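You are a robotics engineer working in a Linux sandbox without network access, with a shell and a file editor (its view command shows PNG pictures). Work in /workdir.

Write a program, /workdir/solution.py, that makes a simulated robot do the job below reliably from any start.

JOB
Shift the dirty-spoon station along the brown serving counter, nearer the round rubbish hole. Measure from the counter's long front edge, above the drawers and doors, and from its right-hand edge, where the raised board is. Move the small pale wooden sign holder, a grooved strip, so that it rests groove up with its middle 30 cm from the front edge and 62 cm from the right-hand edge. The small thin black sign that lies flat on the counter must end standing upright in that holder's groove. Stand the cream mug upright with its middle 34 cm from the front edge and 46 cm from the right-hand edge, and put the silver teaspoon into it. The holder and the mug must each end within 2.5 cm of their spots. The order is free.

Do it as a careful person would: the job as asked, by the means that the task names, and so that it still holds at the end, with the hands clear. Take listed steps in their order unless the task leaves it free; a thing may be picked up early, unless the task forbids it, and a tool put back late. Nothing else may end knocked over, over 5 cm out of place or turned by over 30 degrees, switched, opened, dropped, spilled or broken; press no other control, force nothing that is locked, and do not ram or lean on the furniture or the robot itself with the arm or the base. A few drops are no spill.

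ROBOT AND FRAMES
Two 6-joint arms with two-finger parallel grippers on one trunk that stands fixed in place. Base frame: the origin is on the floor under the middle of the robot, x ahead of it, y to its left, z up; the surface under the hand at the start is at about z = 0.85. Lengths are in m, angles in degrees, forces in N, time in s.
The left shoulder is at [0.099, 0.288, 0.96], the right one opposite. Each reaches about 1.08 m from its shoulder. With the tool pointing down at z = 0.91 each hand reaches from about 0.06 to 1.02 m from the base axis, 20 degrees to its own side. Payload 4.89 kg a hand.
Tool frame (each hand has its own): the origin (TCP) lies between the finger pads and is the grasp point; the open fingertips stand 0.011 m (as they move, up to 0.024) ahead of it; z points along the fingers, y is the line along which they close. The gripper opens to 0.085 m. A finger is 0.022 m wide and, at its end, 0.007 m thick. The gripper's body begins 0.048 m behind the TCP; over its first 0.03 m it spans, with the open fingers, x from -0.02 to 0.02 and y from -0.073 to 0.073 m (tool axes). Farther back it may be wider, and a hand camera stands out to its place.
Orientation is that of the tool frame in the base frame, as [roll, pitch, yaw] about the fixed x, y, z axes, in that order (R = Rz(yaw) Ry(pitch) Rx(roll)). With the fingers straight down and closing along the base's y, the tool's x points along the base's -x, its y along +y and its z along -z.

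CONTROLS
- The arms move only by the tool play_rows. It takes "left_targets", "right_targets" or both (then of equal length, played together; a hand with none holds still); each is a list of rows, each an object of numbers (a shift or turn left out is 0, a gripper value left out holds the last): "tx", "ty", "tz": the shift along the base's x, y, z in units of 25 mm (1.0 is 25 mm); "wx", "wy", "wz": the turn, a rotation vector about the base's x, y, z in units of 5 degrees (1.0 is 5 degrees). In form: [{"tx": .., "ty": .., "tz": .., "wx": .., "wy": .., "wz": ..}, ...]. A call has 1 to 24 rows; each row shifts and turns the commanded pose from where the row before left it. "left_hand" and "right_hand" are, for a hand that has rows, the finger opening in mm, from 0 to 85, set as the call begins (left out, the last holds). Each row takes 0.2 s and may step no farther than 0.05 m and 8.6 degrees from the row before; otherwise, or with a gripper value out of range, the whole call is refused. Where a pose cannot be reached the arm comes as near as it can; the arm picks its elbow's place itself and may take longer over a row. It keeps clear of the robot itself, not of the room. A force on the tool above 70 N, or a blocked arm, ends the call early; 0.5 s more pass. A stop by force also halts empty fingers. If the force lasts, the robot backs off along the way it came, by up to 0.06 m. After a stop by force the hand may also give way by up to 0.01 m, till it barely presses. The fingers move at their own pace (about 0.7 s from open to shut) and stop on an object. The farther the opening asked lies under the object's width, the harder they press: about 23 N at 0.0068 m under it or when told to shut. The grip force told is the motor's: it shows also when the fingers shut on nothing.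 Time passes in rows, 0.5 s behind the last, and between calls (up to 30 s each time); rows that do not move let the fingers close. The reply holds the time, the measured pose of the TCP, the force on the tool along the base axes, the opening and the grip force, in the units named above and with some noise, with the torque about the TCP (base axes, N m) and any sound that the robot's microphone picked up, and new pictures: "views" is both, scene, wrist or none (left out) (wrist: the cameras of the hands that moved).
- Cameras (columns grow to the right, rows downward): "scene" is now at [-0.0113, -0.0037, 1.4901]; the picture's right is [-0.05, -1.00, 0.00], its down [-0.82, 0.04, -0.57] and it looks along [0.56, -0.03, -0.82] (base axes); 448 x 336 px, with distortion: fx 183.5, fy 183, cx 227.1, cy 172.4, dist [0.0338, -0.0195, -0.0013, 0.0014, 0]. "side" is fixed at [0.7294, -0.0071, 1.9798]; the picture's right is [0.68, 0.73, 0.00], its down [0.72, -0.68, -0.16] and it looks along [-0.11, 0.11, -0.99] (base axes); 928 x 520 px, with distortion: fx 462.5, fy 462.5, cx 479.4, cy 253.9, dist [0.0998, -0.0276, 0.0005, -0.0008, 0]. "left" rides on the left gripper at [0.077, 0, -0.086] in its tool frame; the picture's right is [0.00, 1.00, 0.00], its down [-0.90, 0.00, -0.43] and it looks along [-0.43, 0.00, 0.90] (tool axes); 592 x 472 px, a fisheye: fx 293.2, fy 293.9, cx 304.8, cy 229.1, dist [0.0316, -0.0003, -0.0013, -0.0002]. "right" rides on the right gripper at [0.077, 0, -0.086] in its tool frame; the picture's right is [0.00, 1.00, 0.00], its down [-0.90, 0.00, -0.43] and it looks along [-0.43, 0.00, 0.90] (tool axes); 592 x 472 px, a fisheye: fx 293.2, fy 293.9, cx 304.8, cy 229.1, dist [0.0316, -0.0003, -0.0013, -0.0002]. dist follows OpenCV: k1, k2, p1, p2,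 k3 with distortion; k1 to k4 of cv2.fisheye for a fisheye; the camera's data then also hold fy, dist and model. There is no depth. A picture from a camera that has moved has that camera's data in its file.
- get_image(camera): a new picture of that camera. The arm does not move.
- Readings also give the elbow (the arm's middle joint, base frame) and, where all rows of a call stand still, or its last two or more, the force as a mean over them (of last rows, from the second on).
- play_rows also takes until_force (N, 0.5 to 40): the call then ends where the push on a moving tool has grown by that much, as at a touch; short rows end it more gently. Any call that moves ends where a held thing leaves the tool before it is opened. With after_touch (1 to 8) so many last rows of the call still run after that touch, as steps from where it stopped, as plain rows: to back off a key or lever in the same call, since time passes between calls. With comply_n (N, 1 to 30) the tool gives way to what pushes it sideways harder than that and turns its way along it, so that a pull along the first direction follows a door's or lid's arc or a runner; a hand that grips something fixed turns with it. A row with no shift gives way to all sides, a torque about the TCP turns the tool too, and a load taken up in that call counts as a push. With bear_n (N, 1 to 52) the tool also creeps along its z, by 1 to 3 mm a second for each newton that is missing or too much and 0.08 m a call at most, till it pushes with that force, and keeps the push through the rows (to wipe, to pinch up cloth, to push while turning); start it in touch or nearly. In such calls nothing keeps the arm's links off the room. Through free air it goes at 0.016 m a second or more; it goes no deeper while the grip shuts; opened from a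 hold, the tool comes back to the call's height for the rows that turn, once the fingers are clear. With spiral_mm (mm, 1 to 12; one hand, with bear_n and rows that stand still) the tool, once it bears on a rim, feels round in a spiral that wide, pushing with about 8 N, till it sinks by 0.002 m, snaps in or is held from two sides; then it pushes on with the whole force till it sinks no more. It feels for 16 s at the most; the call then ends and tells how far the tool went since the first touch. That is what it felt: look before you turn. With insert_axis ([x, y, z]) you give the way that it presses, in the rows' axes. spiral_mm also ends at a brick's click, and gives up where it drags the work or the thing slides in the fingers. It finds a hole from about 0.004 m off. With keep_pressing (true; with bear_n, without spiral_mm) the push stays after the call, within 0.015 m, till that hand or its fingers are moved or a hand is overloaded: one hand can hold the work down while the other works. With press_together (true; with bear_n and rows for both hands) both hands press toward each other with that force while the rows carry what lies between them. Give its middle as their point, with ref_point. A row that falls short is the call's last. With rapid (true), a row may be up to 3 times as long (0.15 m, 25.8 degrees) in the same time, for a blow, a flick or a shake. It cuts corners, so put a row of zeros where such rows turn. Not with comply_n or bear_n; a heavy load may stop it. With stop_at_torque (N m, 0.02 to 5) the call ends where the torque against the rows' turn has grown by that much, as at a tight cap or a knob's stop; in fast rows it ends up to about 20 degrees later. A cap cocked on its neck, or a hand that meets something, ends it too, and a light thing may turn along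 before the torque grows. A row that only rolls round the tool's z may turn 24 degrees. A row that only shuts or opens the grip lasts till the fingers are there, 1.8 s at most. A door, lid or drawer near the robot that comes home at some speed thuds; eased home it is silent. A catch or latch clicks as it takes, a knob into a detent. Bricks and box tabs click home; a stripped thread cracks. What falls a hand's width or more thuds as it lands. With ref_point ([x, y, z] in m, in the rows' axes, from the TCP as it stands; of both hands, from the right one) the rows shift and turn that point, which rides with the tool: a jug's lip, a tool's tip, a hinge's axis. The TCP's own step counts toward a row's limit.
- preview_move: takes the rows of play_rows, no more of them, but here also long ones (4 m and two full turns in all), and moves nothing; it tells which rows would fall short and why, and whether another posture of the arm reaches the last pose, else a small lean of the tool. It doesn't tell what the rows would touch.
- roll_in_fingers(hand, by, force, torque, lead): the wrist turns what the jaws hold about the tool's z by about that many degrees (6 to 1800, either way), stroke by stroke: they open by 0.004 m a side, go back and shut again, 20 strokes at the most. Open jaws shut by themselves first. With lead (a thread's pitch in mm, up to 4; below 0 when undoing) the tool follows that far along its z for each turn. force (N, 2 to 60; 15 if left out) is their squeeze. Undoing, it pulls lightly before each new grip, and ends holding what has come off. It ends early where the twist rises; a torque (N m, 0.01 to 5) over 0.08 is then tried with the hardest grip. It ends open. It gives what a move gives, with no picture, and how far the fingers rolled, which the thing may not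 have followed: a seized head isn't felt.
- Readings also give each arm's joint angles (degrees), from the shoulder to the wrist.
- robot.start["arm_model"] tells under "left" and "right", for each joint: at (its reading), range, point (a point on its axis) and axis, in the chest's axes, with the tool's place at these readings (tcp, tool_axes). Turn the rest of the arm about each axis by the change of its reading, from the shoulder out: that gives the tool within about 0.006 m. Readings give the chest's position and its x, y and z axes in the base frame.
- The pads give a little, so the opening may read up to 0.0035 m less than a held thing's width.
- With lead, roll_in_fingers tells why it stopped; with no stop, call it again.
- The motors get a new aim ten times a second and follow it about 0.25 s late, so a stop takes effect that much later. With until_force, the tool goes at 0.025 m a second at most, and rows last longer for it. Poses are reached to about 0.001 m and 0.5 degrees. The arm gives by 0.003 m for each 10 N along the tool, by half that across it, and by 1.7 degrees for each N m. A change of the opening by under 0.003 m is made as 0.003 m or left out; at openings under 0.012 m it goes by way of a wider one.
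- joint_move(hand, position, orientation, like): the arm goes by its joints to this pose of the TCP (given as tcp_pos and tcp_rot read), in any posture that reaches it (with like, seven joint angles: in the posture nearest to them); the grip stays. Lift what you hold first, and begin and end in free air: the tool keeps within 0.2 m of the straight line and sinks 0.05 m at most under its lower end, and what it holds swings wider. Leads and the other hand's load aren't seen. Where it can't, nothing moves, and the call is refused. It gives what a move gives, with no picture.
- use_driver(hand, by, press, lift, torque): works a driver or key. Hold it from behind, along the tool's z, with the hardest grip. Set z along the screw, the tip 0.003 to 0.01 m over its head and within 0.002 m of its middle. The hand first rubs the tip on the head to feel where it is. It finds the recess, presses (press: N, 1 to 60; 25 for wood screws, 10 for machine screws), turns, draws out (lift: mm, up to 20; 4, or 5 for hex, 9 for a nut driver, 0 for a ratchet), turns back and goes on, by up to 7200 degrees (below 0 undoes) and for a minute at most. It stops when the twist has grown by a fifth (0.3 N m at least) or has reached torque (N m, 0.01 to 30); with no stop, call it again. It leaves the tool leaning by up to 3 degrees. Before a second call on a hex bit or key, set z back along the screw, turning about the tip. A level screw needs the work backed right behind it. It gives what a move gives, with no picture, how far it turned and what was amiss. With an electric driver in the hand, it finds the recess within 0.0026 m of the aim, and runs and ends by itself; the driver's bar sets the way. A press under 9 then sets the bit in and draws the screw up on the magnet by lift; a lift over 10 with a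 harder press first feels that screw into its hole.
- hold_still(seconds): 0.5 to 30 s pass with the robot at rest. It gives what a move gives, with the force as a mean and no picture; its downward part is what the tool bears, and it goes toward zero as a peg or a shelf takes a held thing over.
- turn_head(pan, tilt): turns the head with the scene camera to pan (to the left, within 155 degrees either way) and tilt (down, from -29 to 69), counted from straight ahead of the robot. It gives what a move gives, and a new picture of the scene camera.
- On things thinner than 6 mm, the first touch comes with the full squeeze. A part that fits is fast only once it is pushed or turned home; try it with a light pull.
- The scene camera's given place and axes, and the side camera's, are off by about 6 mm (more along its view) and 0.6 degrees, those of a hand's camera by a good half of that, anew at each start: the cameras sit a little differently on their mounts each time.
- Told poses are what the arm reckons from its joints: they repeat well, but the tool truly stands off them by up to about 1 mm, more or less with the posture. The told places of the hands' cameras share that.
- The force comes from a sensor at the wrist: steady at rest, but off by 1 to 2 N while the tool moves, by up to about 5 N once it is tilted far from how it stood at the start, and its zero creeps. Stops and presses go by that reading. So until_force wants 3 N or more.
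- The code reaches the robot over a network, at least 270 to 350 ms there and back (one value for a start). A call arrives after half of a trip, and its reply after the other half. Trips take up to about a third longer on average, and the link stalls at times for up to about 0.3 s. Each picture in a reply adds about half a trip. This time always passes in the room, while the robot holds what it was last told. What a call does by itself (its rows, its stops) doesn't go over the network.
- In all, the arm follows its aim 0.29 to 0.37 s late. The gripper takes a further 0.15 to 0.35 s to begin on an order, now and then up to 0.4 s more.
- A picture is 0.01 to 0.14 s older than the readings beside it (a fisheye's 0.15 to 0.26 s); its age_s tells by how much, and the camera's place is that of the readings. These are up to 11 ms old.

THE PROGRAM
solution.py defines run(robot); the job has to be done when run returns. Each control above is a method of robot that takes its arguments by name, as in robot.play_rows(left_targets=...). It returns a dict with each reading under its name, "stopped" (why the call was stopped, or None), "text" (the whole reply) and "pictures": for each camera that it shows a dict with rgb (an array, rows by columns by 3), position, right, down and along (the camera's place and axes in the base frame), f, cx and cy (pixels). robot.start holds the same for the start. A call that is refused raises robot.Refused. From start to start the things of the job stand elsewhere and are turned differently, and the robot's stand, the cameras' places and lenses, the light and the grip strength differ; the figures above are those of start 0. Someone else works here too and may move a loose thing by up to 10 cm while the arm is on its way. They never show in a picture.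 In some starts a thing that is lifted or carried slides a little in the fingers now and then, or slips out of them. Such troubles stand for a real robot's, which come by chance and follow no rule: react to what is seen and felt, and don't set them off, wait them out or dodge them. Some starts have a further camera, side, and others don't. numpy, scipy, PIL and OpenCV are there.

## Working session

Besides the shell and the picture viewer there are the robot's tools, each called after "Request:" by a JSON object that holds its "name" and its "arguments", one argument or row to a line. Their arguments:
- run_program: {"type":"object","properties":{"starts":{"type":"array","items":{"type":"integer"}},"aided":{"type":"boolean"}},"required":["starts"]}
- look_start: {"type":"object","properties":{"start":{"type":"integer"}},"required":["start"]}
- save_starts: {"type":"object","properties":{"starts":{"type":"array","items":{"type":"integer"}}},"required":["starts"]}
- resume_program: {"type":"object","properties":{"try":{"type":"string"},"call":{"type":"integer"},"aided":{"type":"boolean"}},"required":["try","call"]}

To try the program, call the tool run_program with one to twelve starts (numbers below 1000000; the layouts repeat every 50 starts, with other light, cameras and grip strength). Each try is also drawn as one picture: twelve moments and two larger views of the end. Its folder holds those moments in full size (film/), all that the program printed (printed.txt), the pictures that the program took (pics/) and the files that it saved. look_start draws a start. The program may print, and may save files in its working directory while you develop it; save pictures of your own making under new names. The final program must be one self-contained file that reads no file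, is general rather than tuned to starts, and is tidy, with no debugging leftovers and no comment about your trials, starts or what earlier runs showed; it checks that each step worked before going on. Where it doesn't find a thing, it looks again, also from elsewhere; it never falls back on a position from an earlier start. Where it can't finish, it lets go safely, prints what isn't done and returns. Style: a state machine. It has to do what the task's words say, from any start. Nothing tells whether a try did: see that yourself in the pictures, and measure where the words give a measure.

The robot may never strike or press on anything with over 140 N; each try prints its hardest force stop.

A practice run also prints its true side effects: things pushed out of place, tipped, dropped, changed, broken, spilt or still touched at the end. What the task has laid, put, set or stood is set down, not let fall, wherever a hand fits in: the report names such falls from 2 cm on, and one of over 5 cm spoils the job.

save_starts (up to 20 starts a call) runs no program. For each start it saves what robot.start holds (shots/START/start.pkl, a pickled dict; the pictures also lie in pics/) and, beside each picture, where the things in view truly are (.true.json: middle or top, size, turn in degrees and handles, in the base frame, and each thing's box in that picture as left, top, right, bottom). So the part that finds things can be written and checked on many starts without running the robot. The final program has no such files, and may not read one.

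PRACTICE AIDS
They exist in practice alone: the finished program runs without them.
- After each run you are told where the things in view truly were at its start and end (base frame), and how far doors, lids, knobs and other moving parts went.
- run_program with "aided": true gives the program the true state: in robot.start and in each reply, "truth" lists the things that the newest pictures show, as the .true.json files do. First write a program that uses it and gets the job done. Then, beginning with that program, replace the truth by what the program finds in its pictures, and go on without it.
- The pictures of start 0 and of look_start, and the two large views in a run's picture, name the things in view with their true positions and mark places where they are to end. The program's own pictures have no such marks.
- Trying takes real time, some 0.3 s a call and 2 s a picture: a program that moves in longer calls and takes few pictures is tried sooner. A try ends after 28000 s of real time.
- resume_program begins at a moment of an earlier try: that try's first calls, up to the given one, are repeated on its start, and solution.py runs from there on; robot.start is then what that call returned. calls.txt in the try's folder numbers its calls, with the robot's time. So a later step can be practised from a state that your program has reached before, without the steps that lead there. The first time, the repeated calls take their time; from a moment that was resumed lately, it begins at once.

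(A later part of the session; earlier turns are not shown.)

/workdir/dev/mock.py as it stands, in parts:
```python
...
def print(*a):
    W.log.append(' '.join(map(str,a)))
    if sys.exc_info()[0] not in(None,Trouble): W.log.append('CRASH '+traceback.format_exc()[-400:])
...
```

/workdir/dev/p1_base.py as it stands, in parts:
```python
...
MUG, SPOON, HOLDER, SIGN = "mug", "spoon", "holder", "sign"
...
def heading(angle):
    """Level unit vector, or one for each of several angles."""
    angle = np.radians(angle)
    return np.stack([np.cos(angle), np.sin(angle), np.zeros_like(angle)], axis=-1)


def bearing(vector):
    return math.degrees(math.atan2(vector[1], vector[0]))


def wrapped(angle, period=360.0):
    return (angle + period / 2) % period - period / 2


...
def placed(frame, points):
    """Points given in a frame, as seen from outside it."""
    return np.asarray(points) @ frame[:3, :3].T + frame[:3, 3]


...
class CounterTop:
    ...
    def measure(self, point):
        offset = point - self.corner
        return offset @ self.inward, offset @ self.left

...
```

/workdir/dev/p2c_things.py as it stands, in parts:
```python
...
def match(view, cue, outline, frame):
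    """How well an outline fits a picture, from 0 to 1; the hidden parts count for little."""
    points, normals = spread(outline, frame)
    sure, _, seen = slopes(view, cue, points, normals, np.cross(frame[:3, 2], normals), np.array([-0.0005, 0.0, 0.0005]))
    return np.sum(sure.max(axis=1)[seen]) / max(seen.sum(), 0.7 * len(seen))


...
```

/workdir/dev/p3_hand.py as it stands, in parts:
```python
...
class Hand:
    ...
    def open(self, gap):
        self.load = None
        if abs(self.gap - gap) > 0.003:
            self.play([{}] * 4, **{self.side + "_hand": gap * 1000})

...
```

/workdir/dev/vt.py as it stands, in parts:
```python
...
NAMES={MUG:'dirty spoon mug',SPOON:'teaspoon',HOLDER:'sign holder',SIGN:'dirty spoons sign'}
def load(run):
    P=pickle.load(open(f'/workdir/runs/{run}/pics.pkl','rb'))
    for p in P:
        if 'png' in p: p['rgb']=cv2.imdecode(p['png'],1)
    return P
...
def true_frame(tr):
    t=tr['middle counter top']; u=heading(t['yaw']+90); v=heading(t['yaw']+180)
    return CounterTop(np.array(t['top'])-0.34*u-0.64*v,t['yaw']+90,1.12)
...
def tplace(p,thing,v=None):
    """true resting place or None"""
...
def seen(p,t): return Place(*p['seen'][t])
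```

Request:
{"name": "run_program", "arguments": {
  "starts": [210,212,213,214,215,216,217,218,219,221],
  "aided": true
}}

```text
start 210: the program ran to its end; ended at 265 s after 147 calls; force stops 0; side effects: none; picture: runs/019_start210/film.png
truly, at the start (base frame, m): sign holder middle [0.477, 0.256, 0.859], turned -82.0 degrees; middle counter top top [0.778, 0.0, 0.85], turned -45.0 degrees; dirty spoons sign middle [0.383, 0.057, 0.851], turned -45.0 degrees; dirty spoons holder groove top [0.477, 0.256, 0.857], turned -82.0 degrees; dirty spoon mug middle [0.557, 0.246, 0.894], turned -3.0 degrees; teaspoon middle [0.639, -0.16, 0.855], turned 104.0 degrees; sugar sachet middle [0.423, 0.483, 0.895], turned -28.0 degrees; sweetener sachet middle [0.406, 0.494, 0.899], turned -103.0 degrees; sugar sachet middle [0.414, 0.473, 0.884], turned -17.0 degrees; cinnamon sachet middle [0.436, 0.487, 0.889], turned -59.0 degrees; iced doughnut middle [0.669, 0.338, 0.906], turned 165.0 degrees; sweetener sachet middle [0.404, 0.492, 0.894], turned -88.0 degrees; demerara sachet middle [0.425, 0.494, 0.89], turned 42.0 degrees; cinnamon sachet middle [0.435, 0.495, 0.89], turned -23.0 degrees; sachet jar clip middle [0.375, 0.472, 0.882], turned to 150.0 degrees (shut 0.0, open 150.0); sugar sachet middle [0.423, 0.505, 0.889], turned 16.0 degrees
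truly, at the end (base frame, m): sign holder middle [0.765, -0.042, 0.859], turned -45.0 degrees; middle counter top top [0.778, 0.0, 0.85], turned -45.0 degrees; dirty spoons sign middle [0.764, -0.041, 0.896], turned -45.0 degrees; dirty spoons holder groove top [0.765, -0.042, 0.857], turned -45.0 degrees; dirty spoon mug middle [0.903, -0.13, 0.894], turned 10.0 degrees; teaspoon middle [0.923, -0.111, 0.912], turned -170.0 degrees; mini doughnut middle [0.948, 0.001, 0.876], turned 137.0 degrees; mini doughnut middle [0.991, -0.012, 0.876], turned -107.0 degrees; gingerbread biscuit middle [0.919, 0.116, 0.868], turned -67.0 degrees; gingerbread biscuit middle [0.848, 0.17, 0.872], turned -44.0 degrees; mini doughnut middle [0.98, 0.031, 0.868], turned -72.0 degrees; mini doughnut middle [0.975, 0.069, 0.886], turned 170.0 degrees; gingerbread biscuit middle [0.814, 0.195, 0.874], turned -42.0 degrees; mini doughnut middle [1.013, -0.041, 0.88], turned 14.0 degrees; stale mini doughnut middle [1.007, 0.031, 0.884]; gingerbread biscuit middle [0.903, 0.159, 0.87], turned -53.0 degrees
truly, parts that move: sachet jar clip turns from 0 (shut) to 150 (open) degrees: 150 at the start, 150 to 150 on the way, 150 at the end; top counter drawer slides from 0 (shut) to 380 (open) mm: 0 at the start, 0 to 0 on the way, 0 at the end; middle counter drawer slides from 0 (shut) to 380 (open) mm: 0 at the start, 0 to 0 on the way, 0 at the end
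Done: the mug and the holder are on their spots, with the spoon and the sign in them.
counter [ 0.9913 -0.6937  0.85  ] 44.95 1.141

start 212: the program ran to its end; ended at 325 s after 180 calls; force stops 0; side effects: none; picture: runs/019_start212/film.png
truly, at the start (base frame, m): sign holder middle [0.477, 0.256, 0.859], turned -82.0 degrees; middle counter top top [0.778, 0.0, 0.85], turned -45.0 degrees; dirty spoons sign middle [0.383, 0.057, 0.851], turned -45.0 degrees; dirty spoons holder groove top [0.477, 0.256, 0.857], turned -82.0 degrees; dirty spoon mug middle [0.557, 0.246, 0.894], turned -3.0 degrees; teaspoon middle [0.634, -0.132, 0.855], turned -5.0 degrees; iced doughnut middle [0.72, 0.338, 0.931]; iced doughnut middle [0.669, 0.338, 0.906], turned 165.0 degrees; iced doughnut middle [0.725, 0.399, 0.904], turned -55.0 degrees; iced doughnut middle [0.663, 0.34, 0.875], turned -45.0 degrees; iced doughnut middle [0.734, 0.278, 0.906], turned -125.0 degrees; glass milk jug middle [0.55, 0.6, 0.944], turned -62.0 degrees; cinnamon sachet middle [0.436, 0.487, 0.889], turned -59.0 degrees; sugar sachet middle [0.423, 0.483, 0.895], turned -28.0 degrees; iced doughnut middle [0.727, 0.393, 0.873], turned 95.0 degrees; cinnamon sachet middle [0.435, 0.495, 0.89], turned -23.0 degrees
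truly, at the end (base frame, m): sign holder middle [0.764, -0.041, 0.859], turned -45.0 degrees; middle counter top top [0.778, 0.0, 0.85], turned -45.0 degrees; dirty spoons sign middle [0.763, -0.039, 0.896], turned -45.0 degrees; dirty spoons holder groove top [0.764, -0.041, 0.857], turned -45.0 degrees; dirty spoon mug middle [0.903, -0.13, 0.894], turned 14.0 degrees; teaspoon middle [0.919, -0.108, 0.913], turned -158.0 degrees; mini doughnut middle [0.948, 0.001, 0.876], turned 137.0 degrees; gingerbread biscuit middle [0.848, 0.17, 0.872], turned -44.0 degrees; gingerbread biscuit middle [0.919, 0.116, 0.868], turned -67.0 degrees; mini doughnut middle [0.991, -0.012, 0.876], turned -107.0 degrees; mini doughnut middle [0.98, 0.031, 0.868], turned -72.0 degrees; mini doughnut middle [0.975, 0.069, 0.886], turned 170.0 degrees; gingerbread biscuit middle [0.814, 0.195, 0.874], turned -42.0 degrees; mini doughnut middle [1.013, -0.041, 0.88], turned 14.0 degrees; gingerbread biscuit middle [0.903, 0.159, 0.87], turned -53.0 degrees; stale mini doughnut middle [1.007, 0.031, 0.884]
truly, parts that move: top counter drawer slides from 0 (shut) to 380 (open) mm: 0 at the start, 0 to 0 on the way, 0 at the end; sachet jar clip turns from 0 (shut) to 150 (open) degrees: 150 at the start, 150 to 150 on the way, 150 at the end; middle counter drawer slides from 0 (shut) to 380 (open) mm: 0 at the start, 0 to 0 on the way, 0 at the end
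move_mug: the mug is no longer where it was seen
put_spoon: the spoon has left the fingers
Done: the mug and the holder are on their spots, with the spoon and the sign in them.
counter [ 0.9915 -0.6932  0.8501] 45.02 1.141

start 213: the program ran to its end; ended at 447 s after 241 calls; force stops 0; side effects: none; picture: runs/019_start213/film.png
truly, at the start (base frame, m): sign holder middle [0.512, 0.292, 0.859], turned -82.0 degrees; middle counter top top [0.813, 0.035, 0.85], turned -45.0 degrees; dirty spoons sign middle [0.418, 0.093, 0.851], turned -45.0 degrees; dirty spoons holder groove top [0.512, 0.292, 0.857], turned -82.0 degrees; dirty spoon mug middle [0.592, 0.282, 0.894], turned -3.0 degrees; teaspoon middle [0.699, -0.101, 0.855], turned 118.0 degrees; sugar sachet middle [0.458, 0.518, 0.895], turned -28.0 degrees; sweetener sachet middle [0.441, 0.529, 0.899], turned -103.0 degrees; sweetener sachet middle [0.439, 0.528, 0.894], turned -88.0 degrees; cinnamon sachet middle [0.472, 0.522, 0.889], turned -59.0 degrees; demerara sachet middle [0.461, 0.529, 0.89], turned 42.0 degrees; sugar sachet middle [0.449, 0.508, 0.884], turned -17.0 degrees; cinnamon sachet middle [0.47, 0.531, 0.89], turned -23.0 degrees; sugar sachet middle [0.458, 0.54, 0.889], turned 16.0 degrees; sachet jar clip middle [0.411, 0.508, 0.882], turned to 150.0 degrees (shut 0.0, open 150.0); sugar sachet middle [0.436, 0.52, 0.88], turned -71.0 degrees
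truly, at the end (base frame, m): sign holder middle [0.798, -0.006, 0.859], turned -44.0 degrees; middle counter top top [0.813, 0.035, 0.85], turned -45.0 degrees; dirty spoons sign middle [0.799, -0.007, 0.896], turned -44.0 degrees; dirty spoons holder groove top [0.798, -0.006, 0.857], turned -44.0 degrees; dirty spoon mug middle [0.948, -0.091, 0.894], turned 22.0 degrees; teaspoon middle [0.963, -0.071, 0.911], turned -166.0 degrees; mini doughnut middle [0.984, 0.037, 0.876], turned 137.0 degrees; mini doughnut middle [1.027, 0.024, 0.876], turned -107.0 degrees; gingerbread biscuit middle [0.954, 0.152, 0.868], turned -67.0 degrees; gingerbread biscuit middle [0.883, 0.205, 0.872], turned -44.0 degrees; mini doughnut middle [1.015, 0.067, 0.868], turned -72.0 degrees; mini doughnut middle [1.01, 0.104, 0.886], turned 170.0 degrees; gingerbread biscuit middle [0.849, 0.231, 0.874], turned -42.0 degrees; mini doughnut middle [1.049, -0.006, 0.88], turned 14.0 degrees; stale mini doughnut middle [1.042, 0.066, 0.884]; gingerbread biscuit middle [0.938, 0.194, 0.87], turned -53.0 degrees
truly, parts that move: sachet jar clip turns from 0 (shut) to 150 (open) degrees: 150 at the start, 150 to 150 on the way, 150 at the end; top counter drawer slides from 0 (shut) to 380 (open) mm: 0 at the start, 0 to 0 on the way, 0 at the end; middle counter drawer slides from 0 (shut) to 380 (open) mm: 0 at the start, 0 to 0 on the way, 0 at the end; crockery cupboard door turns from 0 (shut) to 90 (open) degrees: 0 at the start, 0 to 0 on the way, 0 at the end
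stand_sign: the sign has left the fingers
Done: the mug and the holder are on their spots, with the spoon and the sign in them.
counter [ 1.0259 -0.6577  0.8499] 44.98 1.156

start 214: the program ran to its end; ended at 284 s after 156 calls; force stops 0; side effects: none; picture: runs/019_start214/film.png
truly, at the start (base frame, m): sign holder middle [0.512, 0.221, 0.859], turned -82.0 degrees; middle counter top top [0.813, -0.035, 0.85], turned -45.0 degrees; dirty spoons sign middle [0.418, 0.022, 0.851], turned -45.0 degrees; dirty spoons holder groove top [0.512, 0.221, 0.857], turned -82.0 degrees; dirty spoon mug middle [0.592, 0.211, 0.894], turned -3.0 degrees; teaspoon middle [0.723, -0.191, 0.855], turned 147.0 degrees; sugar sachet middle [0.458, 0.447, 0.895], turned -28.0 degrees; sweetener sachet middle [0.441, 0.458, 0.899], turned -103.0 degrees; sugar sachet middle [0.449, 0.437, 0.884], turned -17.0 degrees; sachet jar clip middle [0.411, 0.437, 0.882], turned to 150.0 degrees (shut 0.0, open 150.0); sweetener sachet middle [0.439, 0.457, 0.894], turned -88.0 degrees; demerara sachet middle [0.461, 0.458, 0.89], turned 42.0 degrees; cinnamon sachet middle [0.47, 0.46, 0.89], turned -23.0 degrees; sugar sachet middle [0.436, 0.449, 0.88], turned -71.0 degrees; iced doughnut middle [0.704, 0.303, 0.906], turned 165.0 degrees
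truly, at the end (base frame, m): sign holder middle [0.799, -0.078, 0.859], turned -45.0 degrees; middle counter top top [0.813, -0.035, 0.85], turned -45.0 degrees; dirty spoons sign middle [0.799, -0.078, 0.896], turned -45.0 degrees; dirty spoons holder groove top [0.799, -0.078, 0.857], turned -45.0 degrees; dirty spoon mug middle [0.945, -0.164, 0.894], turned 15.0 degrees; teaspoon middle [0.965, -0.144, 0.912], turned -166.0 degrees; mini doughnut middle [0.984, -0.034, 0.876], turned 137.0 degrees; mini doughnut middle [1.027, -0.047, 0.876], turned -107.0 degrees; gingerbread biscuit middle [0.954, 0.081, 0.868], turned -67.0 degrees; gingerbread biscuit middle [0.883, 0.134, 0.872], turned -44.0 degrees; mini doughnut middle [1.015, -0.004, 0.868], turned -72.0 degrees; mini doughnut middle [1.01, 0.033, 0.886], turned 170.0 degrees; gingerbread biscuit middle [0.849, 0.16, 0.874], turned -42.0 degrees; mini doughnut middle [1.049, -0.076, 0.88], turned 14.0 degrees; stale mini doughnut middle [1.042, -0.005, 0.884]; gingerbread biscuit middle [0.938, 0.123, 0.87], turned -53.0 degrees
truly, parts that move: sachet jar clip turns from 0 (shut) to 150 (open) degrees: 150 at the start, 150 to 150 on the way, 150 at the end; top counter drawer slides from 0 (shut) to 380 (open) mm: 0 at the start, 0 to 0 on the way, 0 at the end; middle counter drawer slides from 0 (shut) to 380 (open) mm: 0 at the start, 0 to 0 on the way, 0 at the end; crockery cupboard door turns from 0 (shut) to 90 (open) degrees: 0 at the start, 0 to 0 on the way, 0 at the end
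move_mug: the mug is no longer where it was seen
Done: the mug and the holder are on their spots, with the spoon and the sign in them.
counter [ 1.0266 -0.7283  0.8503] 45.02 1.141

start 215: the program ran to its end; ended at 400 s after 226 calls; force stops 0; side effects: none; picture: runs/019_start215/film.png
truly, at the start (base frame, m): sign holder middle [0.441, 0.292, 0.859], turned -82.0 degrees; middle counter top top [0.742, 0.035, 0.85], turned -45.0 degrees; dirty spoons sign middle [0.347, 0.093, 0.851], turned -45.0 degrees; dirty spoons holder groove top [0.441, 0.292, 0.857], turned -82.0 degrees; dirty spoon mug middle [0.522, 0.282, 0.894], turned -3.0 degrees; teaspoon middle [0.598, -0.105, 0.855], turned -25.0 degrees; sugar sachet middle [0.387, 0.518, 0.895], turned -28.0 degrees; sweetener sachet middle [0.371, 0.529, 0.899], turned -103.0 degrees; cinnamon sachet middle [0.401, 0.522, 0.889], turned -59.0 degrees; sugar sachet middle [0.378, 0.508, 0.884], turned -17.0 degrees; iced doughnut middle [0.634, 0.373, 0.906], turned 165.0 degrees; sweetener sachet middle [0.368, 0.528, 0.894], turned -88.0 degrees; demerara sachet middle [0.39, 0.529, 0.89], turned 42.0 degrees; cinnamon sachet middle [0.4, 0.531, 0.89], turned -23.0 degrees; sachet jar clip middle [0.34, 0.508, 0.882], turned to 150.0 degrees (shut 0.0, open 150.0); sugar sachet middle [0.388, 0.54, 0.889], turned 16.0 degrees
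truly, at the end (base frame, m): sign holder middle [0.73, -0.008, 0.859], turned -45.0 degrees; middle counter top top [0.742, 0.035, 0.85], turned -45.0 degrees; dirty spoons sign middle [0.728, -0.008, 0.896], turned -45.0 degrees; dirty spoons holder groove top [0.73, -0.008, 0.857], turned -45.0 degrees; dirty spoon mug middle [0.868, -0.094, 0.894], turned 9.0 degrees; teaspoon middle [0.888, -0.075, 0.914], turned -170.0 degrees; mini doughnut middle [0.913, 0.037, 0.876], turned 137.0 degrees; mini doughnut middle [0.956, 0.024, 0.876], turned -107.0 degrees; gingerbread biscuit middle [0.883, 0.152, 0.868], turned -67.0 degrees; gingerbread biscuit middle [0.812, 0.205, 0.872], turned -44.0 degrees; mini doughnut middle [0.944, 0.067, 0.868], turned -72.0 degrees; mini doughnut middle [0.94, 0.104, 0.886], turned 170.0 degrees; gingerbread biscuit middle [0.779, 0.231, 0.874], turned -42.0 degrees; mini doughnut middle [0.978, -0.006, 0.88], turned 14.0 degrees; stale mini doughnut middle [0.971, 0.066, 0.884]; gingerbread biscuit middle [0.867, 0.194, 0.87], turned -53.0 degrees
truly, parts that move: sachet jar clip turns from 0 (shut) to 150 (open) degrees: 150 at the start, 150 to 150 on the way, 150 at the end; dispenser tap turns from 0 (shut) to 90 (open) degrees: 0 at the start, 0 to 0 on the way, 0 at the end; top counter drawer slides from 0 (shut) to 380 (open) mm: 0 at the start, 0 to 0 on the way, 0 at the end; middle counter drawer slides from 0 (shut) to 380 (open) mm: 0 at the start, 0 to 0 on the way, 0 at the end
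put_spoon: the spoon has left the fingers
put_spoon: the spoon has left the fingers
Done: the mug and the holder are on their spots, with the spoon and the sign in them.
counter [ 0.956  -0.6582  0.8497] 44.94 1.151

start 216: the program ran to its end; ended at 379 s after 208 calls; force stops 0; side effects: none; picture: runs/019_start216/film.png
truly, at the start (base frame, m): sign holder middle [0.477, 0.256, 0.859], turned -82.0 degrees; middle counter top top [0.778, 0.0, 0.85], turned -45.0 degrees; dirty spoons sign middle [0.383, 0.057, 0.851], turned -45.0 degrees; dirty spoons holder groove top [0.477, 0.256, 0.857], turned -82.0 degrees; dirty spoon mug middle [0.557, 0.246, 0.894], turned -3.0 degrees; teaspoon middle [0.622, -0.136, 0.855], turned 16.0 degrees; iced doughnut middle [0.669, 0.338, 0.906], turned 165.0 degrees; sugar sachet middle [0.423, 0.483, 0.895], turned -28.0 degrees; sweetener sachet middle [0.406, 0.494, 0.899], turned -103.0 degrees; sugar sachet middle [0.414, 0.473, 0.884], turned -17.0 degrees; cinnamon sachet middle [0.436, 0.487, 0.889], turned -59.0 degrees; sweetener sachet middle [0.404, 0.492, 0.894], turned -88.0 degrees; demerara sachet middle [0.425, 0.494, 0.89], turned 42.0 degrees; cinnamon sachet middle [0.435, 0.495, 0.89], turned -23.0 degrees; iced doughnut middle [0.72, 0.338, 0.931]; sachet jar clip middle [0.375, 0.472, 0.882], turned to 150.0 degrees (shut 0.0, open 150.0)
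truly, at the end (base frame, m): sign holder middle [0.763, -0.041, 0.859], turned -45.0 degrees; middle counter top top [0.778, 0.0, 0.85], turned -45.0 degrees; dirty spoons sign middle [0.762, -0.04, 0.896], turned -45.0 degrees; dirty spoons holder groove top [0.763, -0.041, 0.857], turned -45.0 degrees; dirty spoon mug middle [0.901, -0.13, 0.894], turned 4.0 degrees; teaspoon middle [0.922, -0.112, 0.912], turned -164.0 degrees; mini doughnut middle [0.948, 0.001, 0.876], turned 137.0 degrees; mini doughnut middle [0.991, -0.012, 0.876], turned -107.0 degrees; gingerbread biscuit middle [0.919, 0.116, 0.868], turned -67.0 degrees; gingerbread biscuit middle [0.848, 0.17, 0.872], turned -44.0 degrees; mini doughnut middle [0.98, 0.031, 0.868], turned -72.0 degrees; mini doughnut middle [0.975, 0.069, 0.886], turned 170.0 degrees; gingerbread biscuit middle [0.814, 0.195, 0.874], turned -42.0 degrees; mini doughnut middle [1.013, -0.041, 0.88], turned 14.0 degrees; stale mini doughnut middle [1.007, 0.031, 0.884]; gingerbread biscuit middle [0.903, 0.159, 0.87], turned -53.0 degrees
truly, parts that move: sachet jar clip turns from 0 (shut) to 150 (open) degrees: 150 at the start, 150 to 150 on the way, 150 at the end; top counter drawer slides from 0 (shut) to 380 (open) mm: 0 at the start, 0 to 0 on the way, 0 at the end; sachet jar lid turns from 0 (shut) to 207 (open) degrees: 207 at the start, 207 to 207 on the way, 207 at the end; middle counter drawer slides from 0 (shut) to 380 (open) mm: 0 at the start, 0 to 0 on the way, 0 at the end
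put_spoon: the spoon has left the fingers
Done: the mug and the holder are on their spots, with the spoon and the sign in them.
counter [ 0.9914 -0.6926  0.8504] 45.03 1.157

start 217: the program ran to its end; ended at 286 s after 159 calls; force stops 0; side effects: none; picture: runs/019_start217/film.png
truly, at the start (base frame, m): sign holder middle [0.441, 0.292, 0.859], turned -82.0 degrees; middle counter top top [0.742, 0.035, 0.85], turned -45.0 degrees; dirty spoons sign middle [0.347, 0.093, 0.851], turned -45.0 degrees; dirty spoons holder groove top [0.441, 0.292, 0.857], turned -82.0 degrees; dirty spoon mug middle [0.522, 0.282, 0.894], turned -3.0 degrees; teaspoon middle [0.615, -0.096, 0.855], turned -30.0 degrees; iced doughnut middle [0.685, 0.373, 0.931]; iced doughnut middle [0.634, 0.373, 0.906], turned 165.0 degrees; iced doughnut middle [0.628, 0.375, 0.875], turned -45.0 degrees; iced doughnut middle [0.689, 0.434, 0.904], turned -55.0 degrees; iced doughnut middle [0.699, 0.313, 0.906], turned -125.0 degrees; sugar sachet middle [0.387, 0.518, 0.895], turned -28.0 degrees; cinnamon sachet middle [0.401, 0.522, 0.889], turned -59.0 degrees; sweetener sachet middle [0.371, 0.529, 0.899], turned -103.0 degrees; cinnamon sachet middle [0.4, 0.531, 0.89], turned -23.0 degrees; demerara sachet middle [0.39, 0.529, 0.89], turned 42.0 degrees
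truly, at the end (base frame, m): sign holder middle [0.729, -0.005, 0.859], turned -44.0 degrees; middle counter top top [0.742, 0.035, 0.85], turned -45.0 degrees; dirty spoons sign middle [0.729, -0.005, 0.896], turned -44.0 degrees; dirty spoons holder groove top [0.729, -0.005, 0.857], turned -44.0 degrees; dirty spoon mug middle [0.868, -0.093, 0.894], turned 7.0 degrees; teaspoon middle [0.887, -0.071, 0.912], turned -161.0 degrees; mini doughnut middle [0.913, 0.037, 0.876], turned 137.0 degrees; mini doughnut middle [0.956, 0.024, 0.876], turned -107.0 degrees; gingerbread biscuit middle [0.883, 0.152, 0.868], turned -67.0 degrees; gingerbread biscuit middle [0.812, 0.205, 0.872], turned -44.0 degrees; mini doughnut middle [0.944, 0.067, 0.868], turned -72.0 degrees; mini doughnut middle [0.94, 0.104, 0.886], turned 170.0 degrees; gingerbread biscuit middle [0.779, 0.231, 0.874], turned -42.0 degrees; mini doughnut middle [0.978, -0.006, 0.88], turned 14.0 degrees; stale mini doughnut middle [0.971, 0.066, 0.884]; gingerbread biscuit middle [0.867, 0.194, 0.87], turned -53.0 degrees
truly, parts that move: dispenser tap turns from 0 (shut) to 90 (open) degrees: 0 at the start, 0 to 0 on the way, 0 at the end; top counter drawer slides from 0 (shut) to 380 (open) mm: 0 at the start, 0 to 0 on the way, 0 at the end; sachet jar clip turns from 0 (shut) to 150 (open) degrees: 150 at the start, 150 to 150 on the way, 150 at the end; middle counter drawer slides from 0 (shut) to 380 (open) mm: 0 at the start, 0 to 0 on the way, 0 at the end
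take_spoon: the spoon is no longer where it was seen
Done: the mug and the holder are on their spots, with the spoon and the sign in them.
counter [ 0.957  -0.6559  0.8497] 45.12 1.15

start 218: the program ran to its end; ended at 266 s after 157 calls; force stops 0; side effects: none; picture: runs/019_start218/film.png
truly, at the start (base frame, m): sign holder middle [0.512, 0.221, 0.859], turned -82.0 degrees; middle counter top top [0.813, -0.035, 0.85], turned -45.0 degrees; dirty spoons sign middle [0.418, 0.022, 0.851], turned -45.0 degrees; dirty spoons holder groove top [0.512, 0.221, 0.857], turned -82.0 degrees; dirty spoon mug middle [0.592, 0.211, 0.894], turned -3.0 degrees; teaspoon middle [0.689, -0.185, 0.855], turned 176.0 degrees; iced doughnut middle [0.704, 0.303, 0.906], turned 165.0 degrees; iced doughnut middle [0.755, 0.303, 0.931]; iced doughnut middle [0.699, 0.305, 0.875], turned -45.0 degrees; sugar sachet middle [0.458, 0.448, 0.895], turned -28.0 degrees; cinnamon sachet middle [0.472, 0.451, 0.889], turned -59.0 degrees; iced doughnut middle [0.76, 0.363, 0.904], turned -55.0 degrees; sweetener sachet middle [0.441, 0.459, 0.899], turned -103.0 degrees; cinnamon sachet middle [0.47, 0.46, 0.89], turned -23.0 degrees; sugar sachet middle [0.449, 0.438, 0.884], turned -17.0 degrees; demerara sachet middle [0.46, 0.459, 0.89], turned 42.0 degrees
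truly, at the end (base frame, m): sign holder middle [0.801, -0.08, 0.859], turned -46.0 degrees; middle counter top top [0.813, -0.035, 0.85], turned -45.0 degrees; dirty spoons sign middle [0.802, -0.08, 0.896], turned -46.0 degrees; dirty spoons holder groove top [0.801, -0.08, 0.857], turned -46.0 degrees; dirty spoon mug middle [0.947, -0.164, 0.894], turned 14.0 degrees; teaspoon middle [0.965, -0.145, 0.911], turned -166.0 degrees; mini doughnut middle [0.984, -0.034, 0.876], turned 137.0 degrees; mini doughnut middle [1.027, -0.046, 0.876], turned -107.0 degrees; gingerbread biscuit middle [0.954, 0.081, 0.868], turned -67.0 degrees; gingerbread biscuit middle [0.883, 0.135, 0.872], turned -44.0 degrees; mini doughnut middle [1.015, -0.004, 0.868], turned -72.0 degrees; mini doughnut middle [1.01, 0.034, 0.886], turned 170.0 degrees; mini doughnut middle [1.049, -0.076, 0.88], turned 14.0 degrees; gingerbread biscuit middle [0.849, 0.16, 0.874], turned -42.0 degrees; stale mini doughnut middle [1.042, -0.004, 0.884]; gingerbread biscuit middle [0.938, 0.124, 0.87], turned -53.0 degrees
truly, parts that move: top counter drawer slides from 0 (shut) to 380 (open) mm: 0 at the start, 0 to 0 on the way, 0 at the end; crockery cupboard door turns from 0 (shut) to 90 (open) degrees: 0 at the start, 0 to 0 on the way, 0 at the end; sachet jar clip turns from 0 (shut) to 150 (open) degrees: 150 at the start, 150 to 150 on the way, 150 at the end; middle counter drawer slides from 0 (shut) to 380 (open) mm: 0 at the start, 0 to 0 on the way, 0 at the end
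take_spoon: the spoon is no longer where it was seen
Done: the mug and the holder are on their spots, with the spoon and the sign in them.
counter [ 1.0279 -0.729   0.8501] 45.0 1.142

start 219: the program ran to its end; ended at 354 s after 196 calls; force stops 0; side effects: none; picture: runs/019_start219/film.png
truly, at the start (base frame, m): sign holder middle [0.441, 0.292, 0.859], turned -82.0 degrees; middle counter top top [0.742, 0.035, 0.85], turned -45.0 degrees; dirty spoons sign middle [0.347, 0.093, 0.851], turned -45.0 degrees; dirty spoons holder groove top [0.441, 0.292, 0.857], turned -82.0 degrees; dirty spoon mug middle [0.522, 0.282, 0.894], turned -3.0 degrees; teaspoon middle [0.6, -0.093, 0.855], turned -55.0 degrees; sugar sachet middle [0.387, 0.518, 0.895], turned -28.0 degrees; sweetener sachet middle [0.371, 0.529, 0.899], turned -103.0 degrees; cinnamon sachet middle [0.401, 0.522, 0.889], turned -59.0 degrees; sugar sachet middle [0.378, 0.508, 0.884], turned -17.0 degrees; sweetener sachet middle [0.368, 0.528, 0.894], turned -88.0 degrees; demerara sachet middle [0.39, 0.529, 0.89], turned 42.0 degrees; cinnamon sachet middle [0.4, 0.531, 0.89], turned -23.0 degrees; iced doughnut middle [0.634, 0.373, 0.906], turned 165.0 degrees; sachet jar clip middle [0.34, 0.508, 0.882], turned to 150.0 degrees (shut 0.0, open 150.0); sugar sachet middle [0.388, 0.54, 0.889], turned 16.0 degrees
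truly, at the end (base frame, m): sign holder middle [0.731, -0.008, 0.859], turned -45.0 degrees; middle counter top top [0.742, 0.035, 0.85], turned -45.0 degrees; dirty spoons sign middle [0.728, -0.005, 0.896], turned -45.0 degrees; dirty spoons holder groove top [0.731, -0.008, 0.857], turned -45.0 degrees; dirty spoon mug middle [0.873, -0.094, 0.894], turned 11.0 degrees; teaspoon middle [0.892, -0.074, 0.912], turned -167.0 degrees; mini doughnut middle [0.913, 0.037, 0.876], turned 137.0 degrees; mini doughnut middle [0.956, 0.024, 0.876], turned -107.0 degrees; gingerbread biscuit middle [0.883, 0.152, 0.868], turned -67.0 degrees; gingerbread biscuit middle [0.812, 0.205, 0.872], turned -44.0 degrees; mini doughnut middle [0.944, 0.067, 0.868], turned -72.0 degrees; mini doughnut middle [0.94, 0.104, 0.886], turned 170.0 degrees; mini doughnut middle [0.978, -0.006, 0.88], turned 14.0 degrees; gingerbread biscuit middle [0.779, 0.231, 0.874], turned -42.0 degrees; stale mini doughnut middle [0.971, 0.066, 0.884]; gingerbread biscuit middle [0.867, 0.194, 0.87], turned -53.0 degrees
truly, parts that move: sachet jar clip turns from 0 (shut) to 150 (open) degrees: 150 at the start, 150 to 150 on the way, 150 at the end; dispenser tap turns from 0 (shut) to 90 (open) degrees: 0 at the start, 0 to 0 on the way, 0 at the end; top counter drawer slides from 0 (shut) to 380 (open) mm: 0 at the start, 0 to 0 on the way, 0 at the end; middle counter drawer slides from 0 (shut) to 380 (open) mm: 0 at the start, 0 to 0 on the way, 0 at the end
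move_mug: the mug is no longer where it was seen
Done: the mug and the holder are on their spots, with the spoon and the sign in them.
counter [ 0.9572 -0.6591  0.8499] 44.99 1.143

start 221: the program ran to its end; ended at 308 s after 167 calls; force stops 0; side effects: none; picture: runs/019_start221/film.png
truly, at the start (base frame, m): sign holder middle [0.476, 0.327, 0.859], turned -82.0 degrees; middle counter top top [0.778, 0.071, 0.85], turned -45.0 degrees; dirty spoons sign middle [0.382, 0.128, 0.851], turned -45.0 degrees; dirty spoons holder groove top [0.476, 0.327, 0.857], turned -82.0 degrees; dirty spoon mug middle [0.557, 0.317, 0.894], turned -3.0 degrees; teaspoon middle [0.618, -0.059, 0.855], turned 95.0 degrees; iced doughnut middle [0.669, 0.409, 0.906], turned 165.0 degrees; iced doughnut middle [0.72, 0.409, 0.931]; sugar sachet middle [0.422, 0.554, 0.895], turned -28.0 degrees; sweetener sachet middle [0.406, 0.565, 0.899], turned -103.0 degrees; cinnamon sachet middle [0.436, 0.557, 0.889], turned -59.0 degrees; sugar sachet middle [0.414, 0.544, 0.884], turned -17.0 degrees; sweetener sachet middle [0.404, 0.563, 0.894], turned -88.0 degrees; cinnamon sachet middle [0.435, 0.566, 0.89], turned -23.0 degrees; demerara sachet middle [0.425, 0.565, 0.89], turned 42.0 degrees; iced doughnut middle [0.663, 0.411, 0.875], turned -45.0 degrees
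truly, at the end (base frame, m): sign holder middle [0.764, 0.029, 0.859], turned -45.0 degrees; middle counter top top [0.778, 0.071, 0.85], turned -45.0 degrees; dirty spoons sign middle [0.765, 0.028, 0.896], turned -45.0 degrees; dirty spoons holder groove top [0.764, 0.029, 0.857], turned -45.0 degrees; dirty spoon mug middle [0.91, -0.054, 0.894], turned 19.0 degrees; teaspoon middle [0.929, -0.03, 0.913], turned -157.0 degrees; mini doughnut middle [0.948, 0.072, 0.876], turned 137.0 degrees; mini doughnut middle [0.991, 0.06, 0.876], turned -107.0 degrees; gingerbread biscuit middle [0.919, 0.187, 0.868], turned -67.0 degrees; gingerbread biscuit middle [0.847, 0.241, 0.872], turned -44.0 degrees; mini doughnut middle [0.98, 0.102, 0.868], turned -72.0 degrees; mini doughnut middle [0.975, 0.14, 0.886], turned 170.0 degrees; gingerbread biscuit middle [0.814, 0.266, 0.874], turned -42.0 degrees; mini doughnut middle [1.013, 0.03, 0.88], turned 14.0 degrees; stale mini doughnut middle [1.007, 0.102, 0.884]; gingerbread biscuit middle [0.903, 0.23, 0.87], turned -53.0 degrees
truly, parts that move: top counter drawer slides from 0 (shut) to 380 (open) mm: 0 at the start, 0 to 0 on the way, 0 at the end; sachet jar clip turns from 0 (shut) to 150 (open) degrees: 150 at the start, 150 to 150 on the way, 150 at the end; middle counter drawer slides from 0 (shut) to 380 (open) mm: 0 at the start, 0 to 0 on the way, 0 at the end
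slide_sign: the sign is no longer where it was seen
Done: the mug and the holder are on their spots, with the spoon and the sign in them.
counter [ 0.9907 -0.6215  0.8496] 45.02 1.155
```

```bash
cd /workdir/dev; cat > summ.py <<'E'
import sys,re,glob
exec(open('vt.py').read())
for run in sorted(os.path.basename(d) for a in sys.argv[1:] for d in glob.glob(f'/workdir/runs/{a}_*')):
    P=pickle.load(open(f'/workdir/runs/{run}/pics.pkl','rb')); tr=P[-1]['truth']; c=true_frame(tr); L=open(f'/workdir/runs/{run}/log.txt').read().split('\n')
    uv=lambda p:np.array(c.measure(np.array(p)))
    m=tplace(P[-1],MUG)
    probes=[l for l in L if 'stand_sign.feel' in l]
    print(run,'holder',((uv(tr[NAMES[HOLDER]]['centre'])-(.3,.62))*1000).round(),'mugbox',((uv(tr[NAMES[MUG]]['centre'])-(.34,.46))*1000).round(),'axis',((uv(m.at)-(.34,.46))*1000).round(),
          'feel z',[re.search(r'pos\[.*?, .*?, (.*?)\]',l).group(1) for l in probes],'lineup',sum('line_up' in l for l in L))
    for i,l in enumerate(L):
        if 'left the fingers' in l:
            q=L[i-1]; pos=eval(re.search(r'pos(\[.*?\])',q).group(1)); print('    ',l[4:],q.split()[2],uv(pos).round(2),pos[2],q[-70:])
E
python3 summ.py 019
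```

```text
019_start210 holder [ 1. -1.] mugbox [-4. -0.] axis [ 4. 11.] feel z ['0.9483', '0.939', '0.9375', '0.9341'] lineup 0
019_start212 holder [1. 1.] mugbox [-4. -0.] axis [ 3. 11.] feel z ['0.9408', '0.9397', '0.9373'] lineup 0
     put_spoon: the spoon has left the fingers put_spoon.carry_low.move [0.15 0.64] 0.9025 e held thing left the tool; the commanded pose is now the measured one
019_start213 holder [0. 2.] mugbox [ 6. -5.] axis [12.  8.] feel z ['0.9518', '0.9517', '0.9516', '0.9423', '0.94', '0.9376'] lineup 25
     stand_sign: the sign has left the fingers stand_sign.sight_groove.carry_sign.carry_low.move [0.22 0.73] 0.9598 e held thing left the tool; the commanded pose is now the measured one
019_start214 holder [-0. -1.] mugbox [ 2. -5.] axis [9. 7.] feel z ['0.9393', '0.9393', '0.9365'] lineup 0
019_start215 holder [ 1. -2.] mugbox [-2. -0.] axis [ 6. 11.] feel z ['0.9568', '0.9567', '0.9569', '0.9565', '0.9564', '0.9567', '0.9566', '0.9471', '0.9457', '0.9432'] lineup 16
     put_spoon: the spoon has left the fingers put_spoon.carry_low.move [0.15 0.65] 0.9021 e held thing left the tool; the commanded pose is now the measured one
     put_spoon: the spoon has left the fingers put_spoon.move [0.22 0.55] 0.9843 e held thing left the tool; the commanded pose is now the measured one
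019_start216 holder [0. 2.] mugbox [-5.  1.] axis [ 4. 11.] feel z ['0.9565', '0.9565', '0.9565', '0.9515', '0.9489'] lineup 9
     put_spoon: the spoon has left the fingers put_spoon.carry_low.move [0.18 0.63] 0.9024 e held thing left the tool; the commanded pose is now the measured one
019_start217 holder [3. 1.] mugbox [-1.  0.] axis [ 7. 11.] feel z ['0.9396', '0.9353'] lineup 2
019_start218 holder [-0. -3.] mugbox [ 4. -6.] axis [10.  6.] feel z ['0.9393', '0.939', '0.9353'] lineup 0
019_start219 holder [ 2. -3.] mugbox [ 1. -4.] axis [9. 7.] feel z ['0.9461', '0.946', '0.9609', '0.9608', '0.9609', '0.9604', '0.9642', '0.9558', '0.9556', '0.9542'] lineup 17
019_start221 holder [0. 0.] mugbox [ 5. -2.] axis [11. 10.] feel z ['0.9409', '0.937'] lineup 3
```

View /workdir/runs/019_start213/film.png

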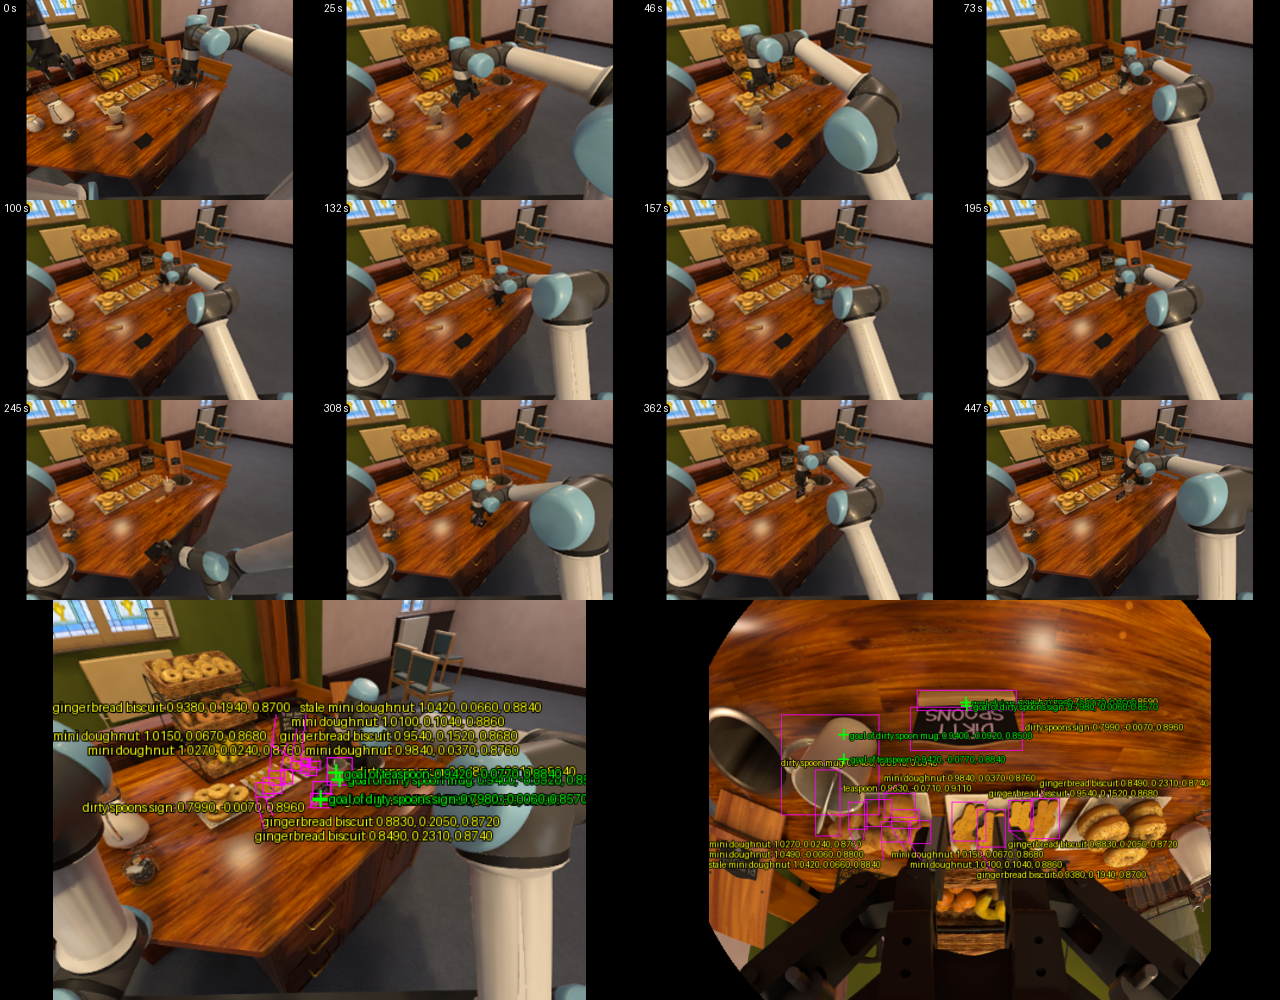

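```bash
cd /workdir/dev; cat > t31.py <<'E'
import sys,re,glob
exec(open('vt.py').read())
for run in sys.argv[1:]:
    P=pickle.load(open(f'/workdir/runs/{run}/pics.pkl','rb')); L=open(f'/workdir/runs/{run}/log.txt').read().split('\n'); c=true_frame(P[-1]['truth'])
    print('==',run)
    for l in L:
        m=re.match(r'\s+pic (\d+)',l)
        if m:
            p=P[int(m.group(1))]
            if 'sight_groove' in p['tag']:
                h=p['truth'][NAMES[HOLDER]]; s=p['truth'][NAMES[SIGN]]; nxt=P[int(m.group(1))+1]
                H=np.array(h['centre']); n=heading(h['yaw']+90)
                print('  pic',m.group(1),'holder',h['centre'],h['yaw'],'sign in tool',(placed(np.linalg.inv(p['tool']),s['centre'])*1000).round(1),s['yaw'],s['tilt'],'toolyaw',round(wrapped(bearing(p['tool'][:3,0])-h['yaw'],180),1),'seen err',round((seen(nxt,HOLDER).at-H)@n*1000,1),round(wrapped(seen(nxt,HOLDER).yaw-h['yaw'],180),1))
        elif 'stand_sign.feel' in l:
            pos=np.array(eval(re.search(r'pos(\[.*?\])',l).group(1))); print('     feel',l.split()[4],'across',round((pos-H)@n*1000,1),'z',pos[2],re.search(r'F\[.*?\]',l).group(0),'STOP' if 'stopped' in l else '')
E
python3 t31.py 019_start215 019_start219 019_start213 019_start216
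```

```text
== 019_start215
  pic 40 holder [0.731, -0.008, 0.859] -45.0 sign in tool [-0.3  0.2 46.2] -45.0 0 toolyaw -0.2 seen err -0.1 -0.7
     feel n24 across 0.6 z 0.9568 F[-1.3, -0.7, 1.9] STOP
     feel n24 across -0.1 z 0.9567 F[-0.9, -0.3, 1.6] STOP
     feel n24 across 1.2 z 0.9569 F[-0.8, -0.3, 1.9] STOP
  pic 41 holder [0.731, -0.008, 0.859] -45.0 sign in tool [-0.2 -0.2 45.8] -46.0 0 toolyaw -0.7 seen err -0.3 -0.6
     feel n24 across 0.2 z 0.9565 F[-0.8, -0.2, 1.6] STOP
     feel n24 across -1.5 z 0.9564 F[-1.1, -0.3, 1.8] STOP
     feel n24 across 1.3 z 0.9567 F[-0.8, -0.6, 2.0] STOP
  pic 42 holder [0.731, -0.008, 0.859] -45.0 sign in tool [-0.7 -0.2 46.2] -45.0 1 toolyaw -0.4 seen err -0.2 -0.6
     feel n24 across -0.8 z 0.9566 F[-1.0, -0.6, 1.9] STOP
     feel n24 across 0.8 z 0.9471 F[-0.7, -0.7, 1.2] 
     feel n4 across 0.7 z 0.9457 F[-0.4, -0.2, 1.9] STOP
     feel n11 across -0.0 z 0.9432 F[-1.5, 0.3, 4.3] 
== 019_start219
  pic 35 holder [0.731, -0.008, 0.859] -45.0 sign in tool [ 0.4 -0.2 40.9] -45.0 1 toolyaw -0.1 seen err 0.0 -0.3
     feel n24 across 0.4 z 0.9461 F[0.1, 0.2, 1.5] STOP
     feel n24 across -1.0 z 0.946 F[0.4, -0.3, 0.5] STOP
     feel n24 across 1.7 z 0.9609 F[-0.3, 0.0, 0.8] STOP
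  pic 36 holder [0.731, -0.008, 0.859] -45.0 sign in tool [ 0.8  0.6 51.3] -45.0 2 toolyaw -0.4 seen err -0.3 -0.4
     feel n24 across 0.2 z 0.9608 F[0.2, -0.2, 0.8] STOP
     feel n24 across -2.4 z 0.9609 F[0.0, 0.1, 1.3] STOP
     feel n24 across 1.5 z 0.9604 F[0.1, 0.6, 0.6] STOP
  pic 37 holder [0.731, -0.008, 0.859] -45.0 sign in tool [ 2.   0.5 55.5] -45.0 3 toolyaw -0.2 seen err -0.5 -0.4
     feel n24 across -0.4 z 0.9642 F[0.5, 0.1, 1.1] STOP
     feel n24 across 0.3 z 0.9558 F[0.4, -0.3, 1.5] 
     feel n4 across 0.3 z 0.9556 F[0.3, -0.2, 0.3] STOP
     feel n11 across 0.1 z 0.9542 F[0.0, -0.5, 2.3] STOP
== 019_start213
  pic 43 holder [0.798, -0.006, 0.859] -44.0 sign in tool [-0.7  0.5 41.4] -44.0 0 toolyaw -0.2 seen err -0.2 -0.3
     feel n24 across -0.3 z 0.9518 F[0.0, 0.8, 0.2] STOP
     feel n24 across 0.1 z 0.9517 F[0.5, 1.1, 0.5] STOP
     feel n24 across -0.9 z 0.9516 F[0.1, 0.6, 0.3] STOP
  pic 44 holder [0.798, -0.006, 0.859] -45.0 sign in tool [ 0.4  0.4 41.2] -44.0 1 toolyaw 0.9 seen err -0.2 0.7
     feel n24 across 0.8 z 0.9423 F[0.2, 0.8, 0.1] 
     feel n4 across 0.3 z 0.94 F[0.3, 1.3, 0.9] STOP
     feel n10 across -0.1 z 0.9376 F[0.3, 0.1, 2.6] 
== 019_start216
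  pic 41 holder [0.764, -0.041, 0.859] -45.0 sign in tool [-0.9  0.1 47.5] -45.0 0 toolyaw 0.0 seen err -0.6 0.2
     feel n24 across -0.6 z 0.9565 F[0.5, -1.3, 1.1] STOP
     feel n24 across -1.5 z 0.9565 F[0.8, -0.7, 0.8] STOP
     feel n24 across -0.1 z 0.9565 F[0.2, -0.8, 1.4] STOP
  pic 42 holder [0.764, -0.041, 0.859] -45.0 sign in tool [-1.1 -0.1 46.5] -45.0 1 toolyaw 0.3 seen err -0.6 0.2
     feel n24 across 0.2 z 0.9515 F[-0.2, -0.9, 1.5] STOP
     feel n11 across -0.2 z 0.9489 F[-0.4, -1.2, 2.5] STOP
```

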